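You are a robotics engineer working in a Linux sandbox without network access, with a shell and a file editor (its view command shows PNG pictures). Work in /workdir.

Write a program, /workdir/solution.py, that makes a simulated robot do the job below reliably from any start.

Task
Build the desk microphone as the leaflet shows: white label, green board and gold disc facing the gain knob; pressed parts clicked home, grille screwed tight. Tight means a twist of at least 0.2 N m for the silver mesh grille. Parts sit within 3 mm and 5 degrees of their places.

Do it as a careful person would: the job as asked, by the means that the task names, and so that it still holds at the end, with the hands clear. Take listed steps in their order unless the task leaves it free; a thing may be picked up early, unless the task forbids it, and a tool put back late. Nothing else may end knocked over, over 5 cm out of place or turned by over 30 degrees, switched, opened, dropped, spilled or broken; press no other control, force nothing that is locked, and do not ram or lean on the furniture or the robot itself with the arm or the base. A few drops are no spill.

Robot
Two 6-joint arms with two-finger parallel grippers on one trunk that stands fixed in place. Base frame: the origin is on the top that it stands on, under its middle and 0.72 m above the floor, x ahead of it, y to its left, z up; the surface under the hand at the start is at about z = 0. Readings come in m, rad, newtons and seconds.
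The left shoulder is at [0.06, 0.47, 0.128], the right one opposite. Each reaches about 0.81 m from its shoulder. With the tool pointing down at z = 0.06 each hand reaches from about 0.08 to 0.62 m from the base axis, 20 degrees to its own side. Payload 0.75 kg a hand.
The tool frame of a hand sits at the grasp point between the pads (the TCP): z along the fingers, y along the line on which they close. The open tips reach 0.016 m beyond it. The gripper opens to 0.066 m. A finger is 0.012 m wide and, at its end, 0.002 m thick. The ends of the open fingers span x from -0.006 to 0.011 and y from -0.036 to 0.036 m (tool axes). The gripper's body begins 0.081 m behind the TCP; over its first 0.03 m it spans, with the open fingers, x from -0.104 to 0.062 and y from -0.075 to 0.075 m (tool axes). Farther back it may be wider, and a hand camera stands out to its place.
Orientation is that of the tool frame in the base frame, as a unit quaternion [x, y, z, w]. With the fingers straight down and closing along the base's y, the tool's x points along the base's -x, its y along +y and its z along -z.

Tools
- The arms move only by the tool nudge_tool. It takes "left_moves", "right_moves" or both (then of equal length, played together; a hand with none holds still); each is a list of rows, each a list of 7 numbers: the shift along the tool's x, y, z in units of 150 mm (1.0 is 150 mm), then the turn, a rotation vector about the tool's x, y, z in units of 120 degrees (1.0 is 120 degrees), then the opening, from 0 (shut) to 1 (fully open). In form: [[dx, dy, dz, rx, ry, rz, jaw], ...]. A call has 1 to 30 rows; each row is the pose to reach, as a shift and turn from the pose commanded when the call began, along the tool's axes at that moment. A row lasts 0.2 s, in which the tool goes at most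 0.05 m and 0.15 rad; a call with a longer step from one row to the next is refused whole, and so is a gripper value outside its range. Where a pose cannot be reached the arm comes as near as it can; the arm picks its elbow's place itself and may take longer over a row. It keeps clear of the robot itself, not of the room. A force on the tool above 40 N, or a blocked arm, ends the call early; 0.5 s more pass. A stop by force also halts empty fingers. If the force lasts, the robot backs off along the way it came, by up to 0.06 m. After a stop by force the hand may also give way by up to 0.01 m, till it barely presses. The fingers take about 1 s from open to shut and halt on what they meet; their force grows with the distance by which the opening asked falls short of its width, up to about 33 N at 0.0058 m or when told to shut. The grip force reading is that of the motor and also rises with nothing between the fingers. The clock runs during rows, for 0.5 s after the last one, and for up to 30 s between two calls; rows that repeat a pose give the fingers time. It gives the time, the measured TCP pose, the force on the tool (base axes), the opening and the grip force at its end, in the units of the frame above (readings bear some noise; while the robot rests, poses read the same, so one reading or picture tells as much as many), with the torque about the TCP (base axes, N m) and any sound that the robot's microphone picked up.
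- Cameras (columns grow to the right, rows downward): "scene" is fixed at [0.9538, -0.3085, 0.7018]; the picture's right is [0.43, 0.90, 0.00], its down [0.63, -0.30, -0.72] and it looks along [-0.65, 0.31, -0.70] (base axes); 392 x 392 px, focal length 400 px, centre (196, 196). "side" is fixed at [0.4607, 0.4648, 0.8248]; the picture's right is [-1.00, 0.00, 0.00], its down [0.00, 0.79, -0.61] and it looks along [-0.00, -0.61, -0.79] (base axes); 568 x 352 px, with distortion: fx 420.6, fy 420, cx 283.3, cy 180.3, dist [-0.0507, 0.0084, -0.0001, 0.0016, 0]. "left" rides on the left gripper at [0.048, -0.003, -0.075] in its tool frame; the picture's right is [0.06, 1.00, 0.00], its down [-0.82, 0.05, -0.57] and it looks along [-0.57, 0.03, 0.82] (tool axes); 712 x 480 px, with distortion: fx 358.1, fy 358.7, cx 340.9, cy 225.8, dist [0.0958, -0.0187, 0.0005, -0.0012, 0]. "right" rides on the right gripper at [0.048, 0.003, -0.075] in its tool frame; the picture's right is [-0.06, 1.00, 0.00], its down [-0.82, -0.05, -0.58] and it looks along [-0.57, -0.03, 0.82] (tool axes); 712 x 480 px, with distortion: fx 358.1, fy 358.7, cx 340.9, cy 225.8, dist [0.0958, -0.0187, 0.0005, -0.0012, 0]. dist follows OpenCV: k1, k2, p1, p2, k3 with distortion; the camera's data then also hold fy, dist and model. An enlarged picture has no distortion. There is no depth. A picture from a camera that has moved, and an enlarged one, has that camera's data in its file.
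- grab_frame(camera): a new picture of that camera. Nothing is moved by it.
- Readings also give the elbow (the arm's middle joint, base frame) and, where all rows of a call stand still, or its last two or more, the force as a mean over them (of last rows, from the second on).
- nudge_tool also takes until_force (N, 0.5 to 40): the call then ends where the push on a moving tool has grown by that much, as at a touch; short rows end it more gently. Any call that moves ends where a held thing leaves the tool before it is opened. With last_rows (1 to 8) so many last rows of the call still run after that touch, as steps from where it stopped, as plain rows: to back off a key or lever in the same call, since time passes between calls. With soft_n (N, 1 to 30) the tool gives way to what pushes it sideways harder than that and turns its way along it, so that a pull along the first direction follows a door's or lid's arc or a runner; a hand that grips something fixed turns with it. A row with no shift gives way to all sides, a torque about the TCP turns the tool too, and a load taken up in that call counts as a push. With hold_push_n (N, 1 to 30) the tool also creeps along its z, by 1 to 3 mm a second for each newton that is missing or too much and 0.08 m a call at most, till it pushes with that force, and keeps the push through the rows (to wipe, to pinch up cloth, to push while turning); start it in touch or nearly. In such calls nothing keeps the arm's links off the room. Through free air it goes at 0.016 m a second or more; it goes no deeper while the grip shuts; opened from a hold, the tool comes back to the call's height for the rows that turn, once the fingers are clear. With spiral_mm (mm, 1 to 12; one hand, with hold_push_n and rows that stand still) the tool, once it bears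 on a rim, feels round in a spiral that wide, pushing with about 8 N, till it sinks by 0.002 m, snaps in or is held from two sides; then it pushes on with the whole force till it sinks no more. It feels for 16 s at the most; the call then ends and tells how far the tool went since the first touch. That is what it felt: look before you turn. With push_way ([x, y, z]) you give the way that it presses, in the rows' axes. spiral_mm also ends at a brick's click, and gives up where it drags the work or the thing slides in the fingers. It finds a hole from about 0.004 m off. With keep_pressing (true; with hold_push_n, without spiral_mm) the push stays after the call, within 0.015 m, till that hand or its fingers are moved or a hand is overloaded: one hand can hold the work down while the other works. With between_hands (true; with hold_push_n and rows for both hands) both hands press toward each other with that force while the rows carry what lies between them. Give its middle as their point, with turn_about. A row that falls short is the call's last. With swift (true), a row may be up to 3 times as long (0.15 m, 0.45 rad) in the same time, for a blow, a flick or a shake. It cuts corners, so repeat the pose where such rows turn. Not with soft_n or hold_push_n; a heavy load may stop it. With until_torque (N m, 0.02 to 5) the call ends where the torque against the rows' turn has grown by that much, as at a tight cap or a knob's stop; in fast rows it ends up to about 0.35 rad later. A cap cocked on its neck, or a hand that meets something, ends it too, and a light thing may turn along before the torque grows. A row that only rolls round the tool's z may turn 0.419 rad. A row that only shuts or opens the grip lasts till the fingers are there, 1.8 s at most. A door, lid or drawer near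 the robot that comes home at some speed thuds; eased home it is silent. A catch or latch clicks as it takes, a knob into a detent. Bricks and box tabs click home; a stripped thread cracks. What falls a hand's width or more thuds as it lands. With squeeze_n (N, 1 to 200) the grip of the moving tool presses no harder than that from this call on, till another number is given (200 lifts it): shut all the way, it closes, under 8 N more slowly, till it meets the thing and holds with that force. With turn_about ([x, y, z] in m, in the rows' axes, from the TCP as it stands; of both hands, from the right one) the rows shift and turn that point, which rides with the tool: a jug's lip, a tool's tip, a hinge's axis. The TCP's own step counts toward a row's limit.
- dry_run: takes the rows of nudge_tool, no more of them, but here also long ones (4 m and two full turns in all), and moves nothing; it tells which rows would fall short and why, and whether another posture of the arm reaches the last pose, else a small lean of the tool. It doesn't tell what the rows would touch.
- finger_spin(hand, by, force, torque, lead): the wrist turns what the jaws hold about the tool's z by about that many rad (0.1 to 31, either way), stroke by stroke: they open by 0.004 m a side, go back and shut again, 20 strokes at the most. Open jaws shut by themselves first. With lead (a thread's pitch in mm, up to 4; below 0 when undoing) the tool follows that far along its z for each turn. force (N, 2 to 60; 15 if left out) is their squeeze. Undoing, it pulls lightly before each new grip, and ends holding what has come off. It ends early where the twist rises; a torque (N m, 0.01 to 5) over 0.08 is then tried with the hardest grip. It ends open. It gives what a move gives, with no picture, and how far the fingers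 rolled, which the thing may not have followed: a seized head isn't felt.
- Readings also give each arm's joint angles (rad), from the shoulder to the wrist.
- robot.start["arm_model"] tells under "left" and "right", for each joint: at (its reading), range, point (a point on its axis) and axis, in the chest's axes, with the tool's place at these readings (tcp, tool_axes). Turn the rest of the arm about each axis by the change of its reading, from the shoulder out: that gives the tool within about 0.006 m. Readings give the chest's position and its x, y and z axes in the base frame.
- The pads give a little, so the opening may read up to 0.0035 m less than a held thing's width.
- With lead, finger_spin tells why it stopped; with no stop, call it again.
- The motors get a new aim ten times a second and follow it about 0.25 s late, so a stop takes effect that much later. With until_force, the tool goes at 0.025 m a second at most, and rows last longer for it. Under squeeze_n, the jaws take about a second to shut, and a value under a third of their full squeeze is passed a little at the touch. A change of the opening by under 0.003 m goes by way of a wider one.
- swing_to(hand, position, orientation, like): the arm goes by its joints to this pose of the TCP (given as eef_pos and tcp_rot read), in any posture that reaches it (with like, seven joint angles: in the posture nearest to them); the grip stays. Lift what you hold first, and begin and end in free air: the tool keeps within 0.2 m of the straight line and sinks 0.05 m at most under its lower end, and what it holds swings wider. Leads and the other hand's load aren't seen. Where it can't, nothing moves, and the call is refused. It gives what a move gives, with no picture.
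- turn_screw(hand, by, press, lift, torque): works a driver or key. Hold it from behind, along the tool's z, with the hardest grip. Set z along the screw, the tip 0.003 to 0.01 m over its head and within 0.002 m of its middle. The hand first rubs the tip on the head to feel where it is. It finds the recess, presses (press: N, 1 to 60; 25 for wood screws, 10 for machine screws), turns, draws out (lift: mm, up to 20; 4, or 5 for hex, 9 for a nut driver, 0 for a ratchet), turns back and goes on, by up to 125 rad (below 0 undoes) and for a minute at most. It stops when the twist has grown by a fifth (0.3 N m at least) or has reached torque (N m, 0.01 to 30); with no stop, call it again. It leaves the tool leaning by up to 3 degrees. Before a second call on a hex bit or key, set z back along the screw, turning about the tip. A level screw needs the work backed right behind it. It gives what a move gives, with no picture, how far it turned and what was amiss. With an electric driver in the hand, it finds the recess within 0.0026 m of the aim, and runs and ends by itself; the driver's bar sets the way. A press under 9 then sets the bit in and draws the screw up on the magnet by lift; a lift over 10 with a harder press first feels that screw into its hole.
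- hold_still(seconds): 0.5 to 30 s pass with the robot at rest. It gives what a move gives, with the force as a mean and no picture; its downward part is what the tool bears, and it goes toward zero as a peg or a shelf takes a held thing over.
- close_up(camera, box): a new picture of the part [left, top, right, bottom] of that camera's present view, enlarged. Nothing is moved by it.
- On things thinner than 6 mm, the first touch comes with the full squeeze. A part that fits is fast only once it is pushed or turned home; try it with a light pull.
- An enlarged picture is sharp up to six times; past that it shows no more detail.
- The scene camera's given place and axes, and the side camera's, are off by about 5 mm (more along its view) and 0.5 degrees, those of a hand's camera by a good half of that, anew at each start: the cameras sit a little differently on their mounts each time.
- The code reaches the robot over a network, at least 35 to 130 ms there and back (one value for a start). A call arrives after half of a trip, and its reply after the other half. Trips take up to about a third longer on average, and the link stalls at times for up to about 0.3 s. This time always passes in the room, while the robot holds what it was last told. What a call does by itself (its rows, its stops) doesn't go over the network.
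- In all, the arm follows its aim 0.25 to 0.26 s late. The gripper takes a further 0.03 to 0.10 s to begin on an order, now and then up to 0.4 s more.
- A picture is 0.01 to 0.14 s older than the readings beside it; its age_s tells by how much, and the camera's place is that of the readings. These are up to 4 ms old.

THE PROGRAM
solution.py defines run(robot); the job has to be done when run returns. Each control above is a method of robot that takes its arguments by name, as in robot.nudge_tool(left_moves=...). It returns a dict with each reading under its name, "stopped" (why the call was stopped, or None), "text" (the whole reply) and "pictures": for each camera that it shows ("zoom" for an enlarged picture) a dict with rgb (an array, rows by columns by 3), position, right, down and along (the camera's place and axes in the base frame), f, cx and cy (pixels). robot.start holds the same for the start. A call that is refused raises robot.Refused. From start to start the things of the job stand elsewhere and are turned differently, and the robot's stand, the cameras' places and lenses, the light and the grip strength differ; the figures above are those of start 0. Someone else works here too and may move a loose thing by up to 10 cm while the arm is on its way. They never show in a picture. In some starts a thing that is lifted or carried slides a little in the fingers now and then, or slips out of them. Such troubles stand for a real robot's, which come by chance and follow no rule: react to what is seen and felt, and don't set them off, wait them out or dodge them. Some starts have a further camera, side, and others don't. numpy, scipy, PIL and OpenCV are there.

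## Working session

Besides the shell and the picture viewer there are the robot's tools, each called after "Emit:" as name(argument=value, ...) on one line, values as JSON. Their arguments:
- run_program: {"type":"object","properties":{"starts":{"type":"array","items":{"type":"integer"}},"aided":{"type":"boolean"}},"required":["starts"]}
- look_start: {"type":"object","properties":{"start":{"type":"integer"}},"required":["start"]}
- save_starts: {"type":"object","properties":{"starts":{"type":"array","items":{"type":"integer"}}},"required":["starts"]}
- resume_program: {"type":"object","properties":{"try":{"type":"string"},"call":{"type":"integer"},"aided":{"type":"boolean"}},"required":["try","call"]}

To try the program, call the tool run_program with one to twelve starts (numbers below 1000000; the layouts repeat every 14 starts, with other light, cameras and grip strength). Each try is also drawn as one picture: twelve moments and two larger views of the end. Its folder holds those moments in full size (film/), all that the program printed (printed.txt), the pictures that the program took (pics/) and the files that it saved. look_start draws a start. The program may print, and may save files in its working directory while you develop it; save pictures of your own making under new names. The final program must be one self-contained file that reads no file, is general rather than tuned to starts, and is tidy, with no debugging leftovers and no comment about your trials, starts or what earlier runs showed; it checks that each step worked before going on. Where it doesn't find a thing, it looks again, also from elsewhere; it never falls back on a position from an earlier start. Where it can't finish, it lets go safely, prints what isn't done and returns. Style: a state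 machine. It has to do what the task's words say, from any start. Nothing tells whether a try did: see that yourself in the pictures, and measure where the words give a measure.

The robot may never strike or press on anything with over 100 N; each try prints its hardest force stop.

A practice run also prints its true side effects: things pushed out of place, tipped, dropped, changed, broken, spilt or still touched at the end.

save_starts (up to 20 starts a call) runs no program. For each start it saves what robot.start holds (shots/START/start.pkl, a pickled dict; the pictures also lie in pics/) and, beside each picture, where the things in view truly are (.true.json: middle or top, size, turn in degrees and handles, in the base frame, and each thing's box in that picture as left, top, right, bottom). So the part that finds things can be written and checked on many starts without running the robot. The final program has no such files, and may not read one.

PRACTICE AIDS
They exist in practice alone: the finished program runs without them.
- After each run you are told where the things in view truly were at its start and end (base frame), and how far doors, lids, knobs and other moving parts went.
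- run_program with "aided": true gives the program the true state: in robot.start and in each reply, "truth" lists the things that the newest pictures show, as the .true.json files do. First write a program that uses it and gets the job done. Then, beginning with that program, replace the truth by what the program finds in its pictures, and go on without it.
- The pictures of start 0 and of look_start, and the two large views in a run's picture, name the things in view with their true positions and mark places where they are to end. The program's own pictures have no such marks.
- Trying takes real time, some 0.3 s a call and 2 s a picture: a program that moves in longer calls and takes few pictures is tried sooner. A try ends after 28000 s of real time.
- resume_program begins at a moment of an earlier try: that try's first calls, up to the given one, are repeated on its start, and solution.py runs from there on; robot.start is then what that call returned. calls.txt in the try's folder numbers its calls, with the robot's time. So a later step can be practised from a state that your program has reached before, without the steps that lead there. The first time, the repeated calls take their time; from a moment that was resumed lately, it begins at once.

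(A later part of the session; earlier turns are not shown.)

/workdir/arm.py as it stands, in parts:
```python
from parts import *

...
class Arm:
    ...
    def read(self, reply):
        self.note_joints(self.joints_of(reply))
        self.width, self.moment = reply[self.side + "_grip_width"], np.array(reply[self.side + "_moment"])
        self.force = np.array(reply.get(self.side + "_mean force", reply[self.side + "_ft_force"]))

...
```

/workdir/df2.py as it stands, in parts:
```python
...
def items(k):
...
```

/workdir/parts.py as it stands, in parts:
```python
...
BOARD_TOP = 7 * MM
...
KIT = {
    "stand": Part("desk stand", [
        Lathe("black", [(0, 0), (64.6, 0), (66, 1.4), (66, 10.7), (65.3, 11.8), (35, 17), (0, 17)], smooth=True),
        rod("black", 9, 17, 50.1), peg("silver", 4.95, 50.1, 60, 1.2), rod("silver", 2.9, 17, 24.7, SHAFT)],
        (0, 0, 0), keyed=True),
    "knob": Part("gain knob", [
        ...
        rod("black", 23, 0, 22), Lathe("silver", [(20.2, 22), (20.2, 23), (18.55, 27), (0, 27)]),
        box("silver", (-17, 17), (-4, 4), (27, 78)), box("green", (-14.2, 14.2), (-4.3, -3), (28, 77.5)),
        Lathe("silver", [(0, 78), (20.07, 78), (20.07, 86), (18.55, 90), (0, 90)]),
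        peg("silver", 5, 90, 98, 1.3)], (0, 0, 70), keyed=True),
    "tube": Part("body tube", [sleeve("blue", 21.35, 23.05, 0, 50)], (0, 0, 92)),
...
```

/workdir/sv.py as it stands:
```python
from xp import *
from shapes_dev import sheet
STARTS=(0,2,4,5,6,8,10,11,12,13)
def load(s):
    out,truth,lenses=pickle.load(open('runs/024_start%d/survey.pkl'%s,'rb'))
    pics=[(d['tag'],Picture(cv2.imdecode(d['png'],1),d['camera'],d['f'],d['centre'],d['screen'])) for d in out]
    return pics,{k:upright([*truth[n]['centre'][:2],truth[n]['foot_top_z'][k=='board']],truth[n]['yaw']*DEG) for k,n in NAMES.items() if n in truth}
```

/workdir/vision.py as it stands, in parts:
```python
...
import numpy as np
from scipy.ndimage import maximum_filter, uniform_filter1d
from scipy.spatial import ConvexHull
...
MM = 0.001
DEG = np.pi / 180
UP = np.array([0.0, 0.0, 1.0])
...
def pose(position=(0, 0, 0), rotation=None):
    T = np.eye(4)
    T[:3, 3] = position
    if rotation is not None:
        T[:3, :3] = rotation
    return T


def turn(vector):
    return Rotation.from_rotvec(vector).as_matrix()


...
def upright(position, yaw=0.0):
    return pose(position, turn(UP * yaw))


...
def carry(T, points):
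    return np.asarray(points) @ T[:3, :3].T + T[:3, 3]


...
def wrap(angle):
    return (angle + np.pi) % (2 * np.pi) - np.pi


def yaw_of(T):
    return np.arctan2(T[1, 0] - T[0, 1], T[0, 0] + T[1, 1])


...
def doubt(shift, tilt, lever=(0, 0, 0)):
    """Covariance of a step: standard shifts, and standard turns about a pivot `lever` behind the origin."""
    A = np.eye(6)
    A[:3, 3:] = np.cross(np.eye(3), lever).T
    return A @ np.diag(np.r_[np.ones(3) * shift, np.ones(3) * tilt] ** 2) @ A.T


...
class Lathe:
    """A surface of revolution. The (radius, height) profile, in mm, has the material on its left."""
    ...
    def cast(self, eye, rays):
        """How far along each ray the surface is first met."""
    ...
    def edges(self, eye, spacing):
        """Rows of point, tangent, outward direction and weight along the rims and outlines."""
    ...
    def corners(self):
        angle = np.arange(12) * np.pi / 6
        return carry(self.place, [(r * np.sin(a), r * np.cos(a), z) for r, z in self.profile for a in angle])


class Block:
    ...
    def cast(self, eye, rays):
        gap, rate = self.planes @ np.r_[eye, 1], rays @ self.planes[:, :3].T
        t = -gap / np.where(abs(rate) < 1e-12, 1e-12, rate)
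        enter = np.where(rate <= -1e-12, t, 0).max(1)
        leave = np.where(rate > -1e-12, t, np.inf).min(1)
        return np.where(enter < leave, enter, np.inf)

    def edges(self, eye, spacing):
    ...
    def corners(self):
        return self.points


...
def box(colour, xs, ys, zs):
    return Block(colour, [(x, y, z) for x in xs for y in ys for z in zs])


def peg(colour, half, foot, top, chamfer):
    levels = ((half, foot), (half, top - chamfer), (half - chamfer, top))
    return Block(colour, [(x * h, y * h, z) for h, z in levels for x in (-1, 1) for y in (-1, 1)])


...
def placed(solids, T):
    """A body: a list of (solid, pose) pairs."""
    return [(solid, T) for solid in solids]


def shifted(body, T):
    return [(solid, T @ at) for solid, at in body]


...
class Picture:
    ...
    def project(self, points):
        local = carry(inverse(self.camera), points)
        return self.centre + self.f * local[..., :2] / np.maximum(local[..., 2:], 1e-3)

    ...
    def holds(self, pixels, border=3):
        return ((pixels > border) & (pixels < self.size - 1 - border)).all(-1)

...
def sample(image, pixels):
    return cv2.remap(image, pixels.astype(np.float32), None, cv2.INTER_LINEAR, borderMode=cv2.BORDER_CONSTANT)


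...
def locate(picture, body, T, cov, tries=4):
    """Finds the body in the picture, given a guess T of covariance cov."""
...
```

View /workdir/pics/m.png

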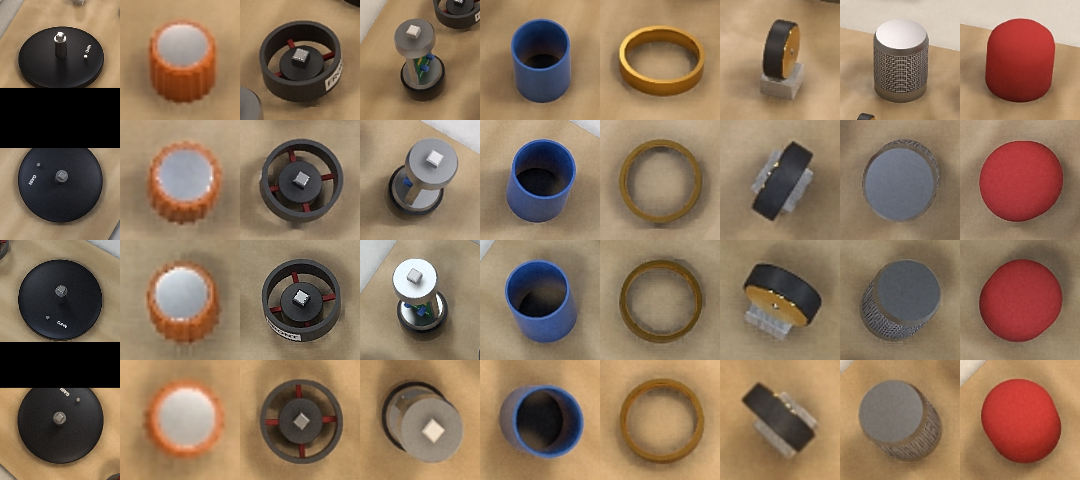

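```bash
cd /workdir && cat > search.py <<'E'
from parts import *


# ---------------------------------------------------------------- finding things

# Mean and spread of brightness, redness and blueness, as logarithms of ratios to the board's wood.
COLOURS = {
    "wood": ((-0.08, 0, 0), (0.22, 0.04, 0.07)), "black": ((-1.1, -0.11, 0.22), (0.33, 0.08, 0.14)),
    "silver": ((-0.1, -0.12, 0.22), (0.35, 0.06, 0.08)), "orange": ((-0.3, 0.35, -0.25), (0.3, 0.12, 0.22)),
    "green": ((-0.9, -0.55, 0), (0.35, 0.2, 0.25)), "blue": ((-0.6, -0.45, 0.68), (0.4, 0.2, 0.17)),
    "gold": ((-0.45, 0.14, -0.48), (0.35, 0.08, 0.22)), "red": ((-0.6, 0.85, 0.18), (0.35, 0.15, 0.14))}
HUES = {name: i for i, name in enumerate(COLOURS)} | {"white": list(COLOURS).index("silver")}
BOARD_HALF = np.array([0.3, 0.15])
BOARD = placed([box("wood", (-300, 300), (-150, 150), (-7, 0))], np.eye(4))


def grid(xs, ys):
    return np.stack(np.meshgrid(xs, ys), -1).reshape(-1, 2)


def on_board(board, margin, spacing):
    """Evenly spaced points in the board's plane, up to `margin` beyond its edges."""
    flat = grid(*(np.arange(-half - margin, half + margin + 1e-6, spacing) for half in BOARD_HALF))
    return carry(board, np.c_[flat, np.zeros(len(flat))])


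def find_board(picture):
    """The board is the rectangle of its size that is warmer in colour than what lies around it."""
    cell, xs, ys = 0.01, np.arange(-0.2, 1.0, 0.01), np.arange(-0.7, 0.7, 0.01)
    places = np.c_[grid(xs, ys), np.full(len(xs) * len(ys), BOARD_TOP)]
    pixels = picture.project(places).reshape(len(ys), len(xs), 2)
    rgb = sample(picture.smooth, pixels) + 8
    warmth = np.log(rgb[..., 0] / rgb[..., 2])
    valid = (picture.holds(pixels) & (rgb[..., 1] > 75) & (warmth < 0.9) & (warmth > -0.2)).astype(np.float32)
    offsets, best = grid(*[np.arange(-37, 38) * cell] * 2), (-np.inf, None)
    for yaw in np.arange(0, np.pi, 3 * DEG):
        beyond = (abs(offsets @ turn(UP * yaw)[:2, :2]) - BOARD_HALF).max(1).reshape(75, 75)
        means = []
        for zone, least in ((beyond < 0, 0.6), ((beyond > 0) & (beyond < 0.035), 0.3)):
            total, share = (cv2.filter2D(image, -1, zone / zone.sum(), borderType=cv2.BORDER_CONSTANT) for image in (warmth * valid, valid))
            means.append(total / np.maximum(share, least) if least > 0.5 else (total + 0.01) / (share + 0.02))
        contrast = (means[0] - means[1]).ravel()
        best = max(best, (contrast.max(), upright(places[contrast.argmax()], yaw)), key=lambda pair: pair[0])
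    fit = locate(picture, BOARD, best[1], doubt([8 * MM, 8 * MM, 0.1 * MM], [1e-3, 1e-3, 2 * DEG]))
    return upright([*fit.T[:2, 3], BOARD_TOP], yaw_of(fit.T)) if best[0] > 0.1 and fit.support > 0.2 else None


def wood_colour(picture, board):
    """The board's colour in this picture, or None if too little of it shows."""
    points = on_board(board, -0.03, 0.01)
    pixels = picture.project(points)
    shown = picture.holds(pixels) & (cast(picture.screen, picture.eye, points - picture.eye)[0] > 1)
    if shown.sum() < 100:
        return None
    rgb = sample(picture.smooth, pixels[None, shown])[0] + 8
    warmth = np.log(rgb[:, 0] / rgb[:, 2])
    plain = (warmth > 0.2) & (warmth < 0.9) & (rgb[:, 1] > 75)
    return np.median(rgb[plain], axis=0) if plain.sum() > 60 else None


def hue_maps(picture, wood):
    """For each of COLOURS, how likely each pixel is to show it."""
    logs = np.log((picture.smooth + 8) / np.float32(wood))
    features = np.stack([logs.mean(2), logs[..., 0] - logs[..., 1], logs[..., 2] - logs[..., 1]], -1)
    odds = np.array([(1 + (((features - np.float32(mean)) / np.float32(spread)) ** 2).sum(2) / 6) ** -4.5 for mean, spread in COLOURS.values()])
    return odds / (odds.sum(0) + 0.002)


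def silhouette(picture, body, T, size=48):
    """A square of pixels around the body, how far their rays go to meet it, and the number of the solid met (-1 for none)."""
    body = shifted(body, T)
    shown = picture.project(corners(body))
    middle, half = (shown.min(0) + shown.max(0)) / 2, 0.65 * np.ptp(shown, axis=0).max()
    pixels = middle + grid(*[np.linspace(-half, half, size)] * 2)
    depth, solid = cast(body, picture.eye, picture.rays(pixels))
    return pixels, depth, np.where(np.isfinite(depth), solid, -1)


class Pattern:
    """Coloured points on a body's visible side, and points just around it that should differ from their neighbours."""

    def __init__(self, picture, body, T, count=150):
        pixels, depth, solid = silhouette(picture, body, T)
        inside = solid >= 0
        away, nearest = distance_transform_edt(~inside.reshape(48, 48), return_indices=True)
        nearest = (nearest[0] * 48 + nearest[1]).ravel()
        around = (away.ravel() > 1.5) & (away.ravel() < 4.5)
        hues = np.array([HUES[s.colour] for s, _ in body])[solid[nearest]]
        share = np.bincount(hues[inside], minlength=len(COLOURS))[hues] + 1.0
        rng = np.random.default_rng(0)
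        chosen = [rng.choice(len(pixels), count // 2, p=odds / odds.sum()) for odds in (inside / np.sqrt(share) + 1e-12, around + 1e-12)]
        chosen = np.concatenate(chosen)
        self.offsets = picture.eye + picture.rays(pixels[chosen]) * np.minimum(depth[nearest][chosen, None], 9) - T[:3, 3]
        self.hues, self.inside = hues[chosen], inside[chosen]

    def match(self, picture, maps, places):
        """How well the picture's colours agree, from -1 to 1, with the body at each of the places."""
        pixels = picture.project(places[:, None] + self.offsets)
        shown = picture.holds(pixels, 0)
        u, v = np.where(shown[..., None], pixels.round(), 0).astype(int).transpose(2, 0, 1)
        likeness = maps[self.hues, v, u] * shown
        inner, outer = (likeness[:, zone].sum(1) / np.maximum(shown[:, zone].sum(1), 1) for zone in (self.inside, ~self.inside))
        return (inner - outer) * np.clip(shown.mean(1) * 2 - 0.6, 0, 1)


def likely_places(picture, maps, body, rest, places):
    """The best matching of the places for a body that rests in the pose `rest`, as (match, pose) pairs."""
    places = places[picture.holds(picture.project(places + UP * 0.02), 0)]
    blocks, scores = np.floor(places[:, :2] / 0.12), np.zeros(len(places))
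    for block in np.unique(blocks, axis=0):
        here = (blocks == block).all(1)
        scores[here] = Pattern(picture, body, pose(places[here].mean(0)) @ rest).match(picture, maps, places[here] + rest[:3, 3])
    found = []
    while len(found) < 3 and len(places) and scores.max() > 0.12:
        best = scores.argmax()
        found.append((scores[best], pose(places[best]) @ rest))
        scores[np.linalg.norm(places - places[best], axis=1) < 0.03] = 0
    return found


def colour_match(picture, maps, body, T):
    return Pattern(picture, body, T, 400).match(picture, maps, T[None, :3, 3])[0]


def front_evidence(picture, maps, part, T):
    """For each quarter turn of T, whether the part's front mark shows where it then should (above 0) or not (below)."""
    evidence = np.zeros(4)
    for quarter in range(4):
        turned = T @ upright((0, 0, 0), quarter * np.pi / 2)
        pixels, depth, _ = silhouette(picture, part.body[-1:], turned, 24)
        rays = picture.rays(pixels)
        seen = (cast(shifted(part.body[:-1], turned) + picture.screen, picture.eye, rays)[0] > depth) & picture.holds(pixels)
        if seen.any():
            likeness = sample(maps[HUES[part.body[-1][0].colour]], pixels[None, seen])
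            evidence[quarter] = min(seen.mean() * 8, 1) * (likeness.mean() - 0.25)
    return evidence
E
python3 - <<'E'
s=open('/workdir/vision.py').read()
s=s.replace("from scipy.ndimage import maximum_filter, uniform_filter1d","from scipy.ndimage import distance_transform_edt, maximum_filter, uniform_filter1d")
open('/workdir/vision.py','w').write(s)
s=open('/workdir/parts.py').read()
s=s.replace('''        box("silver", (-17, 17), (-4, 4), (27, 78)), box("green", (-14.2, 14.2), (-4.3, -3), (28, 77.5)),
        Lathe("silver", [(0, 78), (20.07, 78), (20.07, 86), (18.55, 90), (0, 90)]),
        peg("silver", 5, 90, 98, 1.3)], (0, 0, 70), keyed=True),''','''        box("silver", (-17, 17), (-4, 4), (27, 78)), Lathe("silver", [(0, 78), (20.07, 78), (20.07, 86), (18.55, 90), (0, 90)]),
        peg("silver", 5, 90, 98, 1.3), box("green", (-14.2, 14.2), (-4.3, -3), (28, 77.5))], (0, 0, 70), keyed=True),''')
open('/workdir/parts.py','w').write(s)
s=open('/workdir/arm.py').read()
s=s.replace("from parts import *","from search import *")
open('/workdir/arm.py','w').write(s)
E
cat > t12.py <<'E'
from sv import *
import time
for s in STARTS:
    pics,T=load(s); wide=pics[0][1]; t0=time.time(); B=find_board(wide); Bs=find_board(pics[-1][1]) if pics[-1][0]=='side' else None
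    e=lambda B: 'None' if B is None else '%.0f %.0f %.1f'%(*(B-T['board'])[:2,3]/MM,wrap(2*(yaw_of(B)-yaw_of(T['board'])))/2/DEG)
    wood=wood_colour(wide,B); views=[(p,hue_maps(p,wood)) for t,p in pics if t!='side']; places=on_board(B,0.02,0.004); t1=time.time(); row=[]; ev=[]
    for k,P in KIT.items():
        c=sorted([x for p,m in views for x in likely_places(p,m,P.body,upright((0,0,0),yaw_of(B)),places)],key=lambda x:-x[0])
        good=[x for x in c if np.linalg.norm((x[1]-T[k])[:2,3])<.02]; bad=[x for x in c if np.linalg.norm((x[1]-T[k])[:2,3])>=.03]
        row.append('%s %.2f/%.2f'%(k[:3],good[0][0] if good else 0,bad[0][0] if bad else 0))
        if P.keyed:
            p,m=min(views[1:],key=lambda v:np.linalg.norm(v[0].project(T[k][:3,3]+UP*P.height/2)-196)); f=locate(p,P.body,T[k],doubt([6*MM,6*MM,.1*MM],[.001,.001,.03]))
            ev.append(' '.join('%.1f'%v for v in front_evidence(p,m,P,f.T)))
    print(s,'board',e(B),'| side',e(Bs),'t %.1f %.1f'%(t1-t0,time.time()-t1),' '.join(row)); print('      ',' | '.join(ev))
E
python3 t12.py
```

```text
0 board 7 10 -0.4 | side -3 3 -0.1 t 1.5 8.0 sta 0.83/0.43 kno 0.57/0.51 mou 0.65/0.35 cha 0.61/0.49 tub 0.79/0.31 rin 0.64/0.21 cap 0.53/0.28 gri 0.38/0.49 foa 0.96/0.46
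       0.1 -0.1 -0.2 -0.2 | 0.1 0.0 0.0 -0.1 | 0.2 0.0 0.0 0.2 | 0.4 0.0 -0.0 -0.0
2 board 1 6 -0.1 | side 4 6 0.2 t 1.4 6.5 sta 0.81/0.38 kno 0.60/0.54 mou 0.64/0.32 cha 0.56/0.50 tub 0.76/0.34 rin 0.80/0.21 cap 0.73/0.26 gri 0.62/0.59 foa 0.96/0.32
       0.2 -0.2 -0.2 0.0 | 0.1 -0.0 0.0 0.0 | 0.3 0.1 0.0 0.0 | 0.6 -0.0 0.0 0.1
4 board 4 1 -0.0 | side -0 4 0.3 t 1.3 7.2 sta 0.82/0.37 kno 0.00/0.56 mou 0.53/0.32 cha 0.57/0.62 tub 0.72/0.27 rin 0.68/0.15 cap 0.60/0.37 gri 0.70/0.63 foa 0.95/0.28
       0.4 -0.2 -0.2 -0.2 | 0.0 -0.0 -0.0 0.0 | 0.0 -0.1 -0.0 0.0 | -0.0 -0.0 -0.0 -0.0
5 board -10 -8 0.4 | side -0 3 -0.1 t 1.3 7.5 sta 0.85/0.39 kno 0.00/0.60 mou 0.67/0.31 cha 0.67/0.59 tub 0.70/0.25 rin 0.74/0.15 cap 0.57/0.31 gri 0.76/0.69 foa 0.93/0.20
       0.3 -0.2 -0.2 -0.2 | 0.1 -0.0 0.0 -0.0 | 0.0 -0.0 0.0 0.0 | 0.2 0.0 -0.0 -0.1
6 board 9 -7 0.1 | side 6 8 -0.1 t 1.2 7.0 sta 0.81/0.47 kno 0.00/0.53 mou 0.59/0.34 cha 0.49/0.56 tub 0.80/0.33 rin 0.73/0.18 cap 0.69/0.28 gri 0.65/0.61 foa 0.92/0.28
       0.3 -0.2 -0.2 -0.2 | 0.1 -0.0 0.0 0.0 | 0.2 0.1 0.0 0.0 | 0.5 0.0 0.0 0.0
8 board 6 -19 0.4 | side 2 -2 0.4 t 1.2 6.6 sta 0.82/0.42 kno 0.00/0.61 mou 0.52/0.32 cha 0.00/0.59 tub 0.67/0.22 rin 0.13/0.18 cap 0.64/0.42 gri 0.75/0.67 foa 0.95/0.28
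       0.4 -0.2 -0.2 -0.2 | 0.0 -0.0 -0.0 0.0 | 0.0 -0.1 0.0 0.0 | 0.0 -0.0 0.0 -0.0
10 board -12 -7 0.0 | side 2 -1 0.2 t 1.3 6.8 sta 0.82/0.42 kno 0.00/0.56 mou 0.63/0.31 cha 0.62/0.60 tub 0.75/0.28 rin 0.71/0.20 cap 0.57/0.27 gri 0.63/0.73 foa 0.95/0.13
       0.3 -0.2 -0.2 -0.2 | 0.1 -0.0 0.0 0.0 | 0.2 0.1 0.0 0.0 | 0.4 0.0 -0.0 0.0
11 board -6 -3 -0.6 | side -2 -1 -0.1 t 1.1 6.5 sta 0.82/0.46 kno 0.00/0.58 mou 0.50/0.31 cha 0.72/0.57 tub 0.69/0.18 rin 0.58/0.18 cap 0.36/0.45 gri 0.69/0.71 foa 0.96/0.22
       0.2 -0.2 -0.2 -0.2 | 0.0 0.0 0.0 -0.0 | 0.0 0.0 0.0 0.0 | -0.0 0.0 -0.0 -0.2
12 board -2 8 -0.3 | side 1 1 -0.1 t 1.3 6.8 sta 0.83/0.37 kno 0.00/0.58 mou 0.47/0.37 cha 0.76/0.54 tub 0.60/0.19 rin 0.76/0.16 cap 0.51/0.52 gri 0.69/0.69 foa 0.96/0.00
       0.5 -0.2 -0.2 -0.2 | 0.0 -0.0 0.0 0.0 | 0.0 0.0 0.0 0.0 | -0.0 -0.0 -0.0 -0.2
13 board -1 -2 -0.2 | side -0 3 -0.5 t 1.3 6.4 sta 0.80/0.43 kno 0.63/0.60 mou 0.64/0.35 cha 0.63/0.45 tub 0.75/0.27 rin 0.68/0.19 cap 0.60/0.24 gri 0.63/0.55 foa 0.97/0.26
       0.1 -0.2 -0.2 -0.2 | 0.2 -0.0 0.0 -0.0 | 0.3 0.0 0.0 0.0 | 0.6 0.0 0.0 0.1
```

```bash
cd /workdir && ls -la && wc -l *.py
```

```text
total 704
drwxr-xr-x  7 agent agent   4096 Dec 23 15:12 .
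drwxr-xr-x 22 root  root    4096 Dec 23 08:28 ..
drwxr-xr-x  2 agent agent   4096 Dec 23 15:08 __pycache__
-rw-r--r--  1 agent agent  16105 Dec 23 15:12 arm.py
-rw-r--r--  1 agent agent    526 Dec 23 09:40 data.py
-rw-r--r--  1 agent agent   3980 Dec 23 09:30 dev.py
-rw-r--r--  1 agent agent   2852 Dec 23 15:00 df2.py
-rw-r--r--  1 agent agent   2400 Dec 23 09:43 dimfit.py
-rw-r--r--  1 agent agent 539255 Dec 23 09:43 fits1.pkl
-rw-r--r--  1 agent agent    657 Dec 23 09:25 mont.py
-rw-r--r--  1 agent agent   2422 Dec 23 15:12 parts.py
drwxr-xr-x  2 agent agent   4096 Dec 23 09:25 pics
drwxr-xr-x 39 agent agent   4096 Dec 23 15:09 runs
-rw-r--r--  1 agent agent   7542 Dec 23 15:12 search.py
-rw-r--r--  1 agent agent   3769 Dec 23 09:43 shapes_dev.py
drwxr-xr-x 12 agent agent   4096 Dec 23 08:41 shots
-rw-r--r--  1 agent agent   1446 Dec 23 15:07 solution.py
drwxr-xr-x  3 agent agent   4096 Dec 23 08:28 start0
-rw-r--r--  1 agent agent    430 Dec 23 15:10 sv.py
-rw-r--r--  1 agent agent    865 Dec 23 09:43 t1.py
-rw-r--r--  1 agent agent    935 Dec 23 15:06 t10.py
-rw-r--r--  1 agent agent   1823 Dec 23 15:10 t11.py
-rw-r--r--  1 agent agent   1228 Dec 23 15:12 t12.py
-rw-r--r--  1 agent agent   2833 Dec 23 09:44 t2.py
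-rw-r--r--  1 agent agent    864 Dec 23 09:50 t3.py
-rw-r--r--  1 agent agent   1899 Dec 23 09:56 t4.py
-rw-r--r--  1 agent agent   2702 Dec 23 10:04 t5.py
-rw-r--r--  1 agent agent    269 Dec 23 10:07 t6.py
-rw-r--r--  1 agent agent   1225 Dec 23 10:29 t7.py
-rw-r--r--  1 agent agent   1659 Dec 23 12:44 t8.py
-rw-r--r--  1 agent agent    937 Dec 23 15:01 t9.py
-rw-r--r--  1 agent agent  18561 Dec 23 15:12 vision.py
-rw-r--r--  1 agent agent   9140 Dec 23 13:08 xp.py
  322 arm.py
   12 data.py
   74 dev.py
   38 df2.py
   41 dimfit.py
   13 mont.py
   45 parts.py
  136 search.py
   57 shapes_dev.py
   20 solution.py
    7 sv.py
   20 t1.py
   12 t10.py
   27 t11.py
   14 t12.py
   46 t2.py
   13 t3.py
   27 t4.py
   45 t5.py
    6 t6.py
   20 t7.py
   27 t8.py
   11 t9.py
  411 vision.py
  139 xp.py
 1583 total
```

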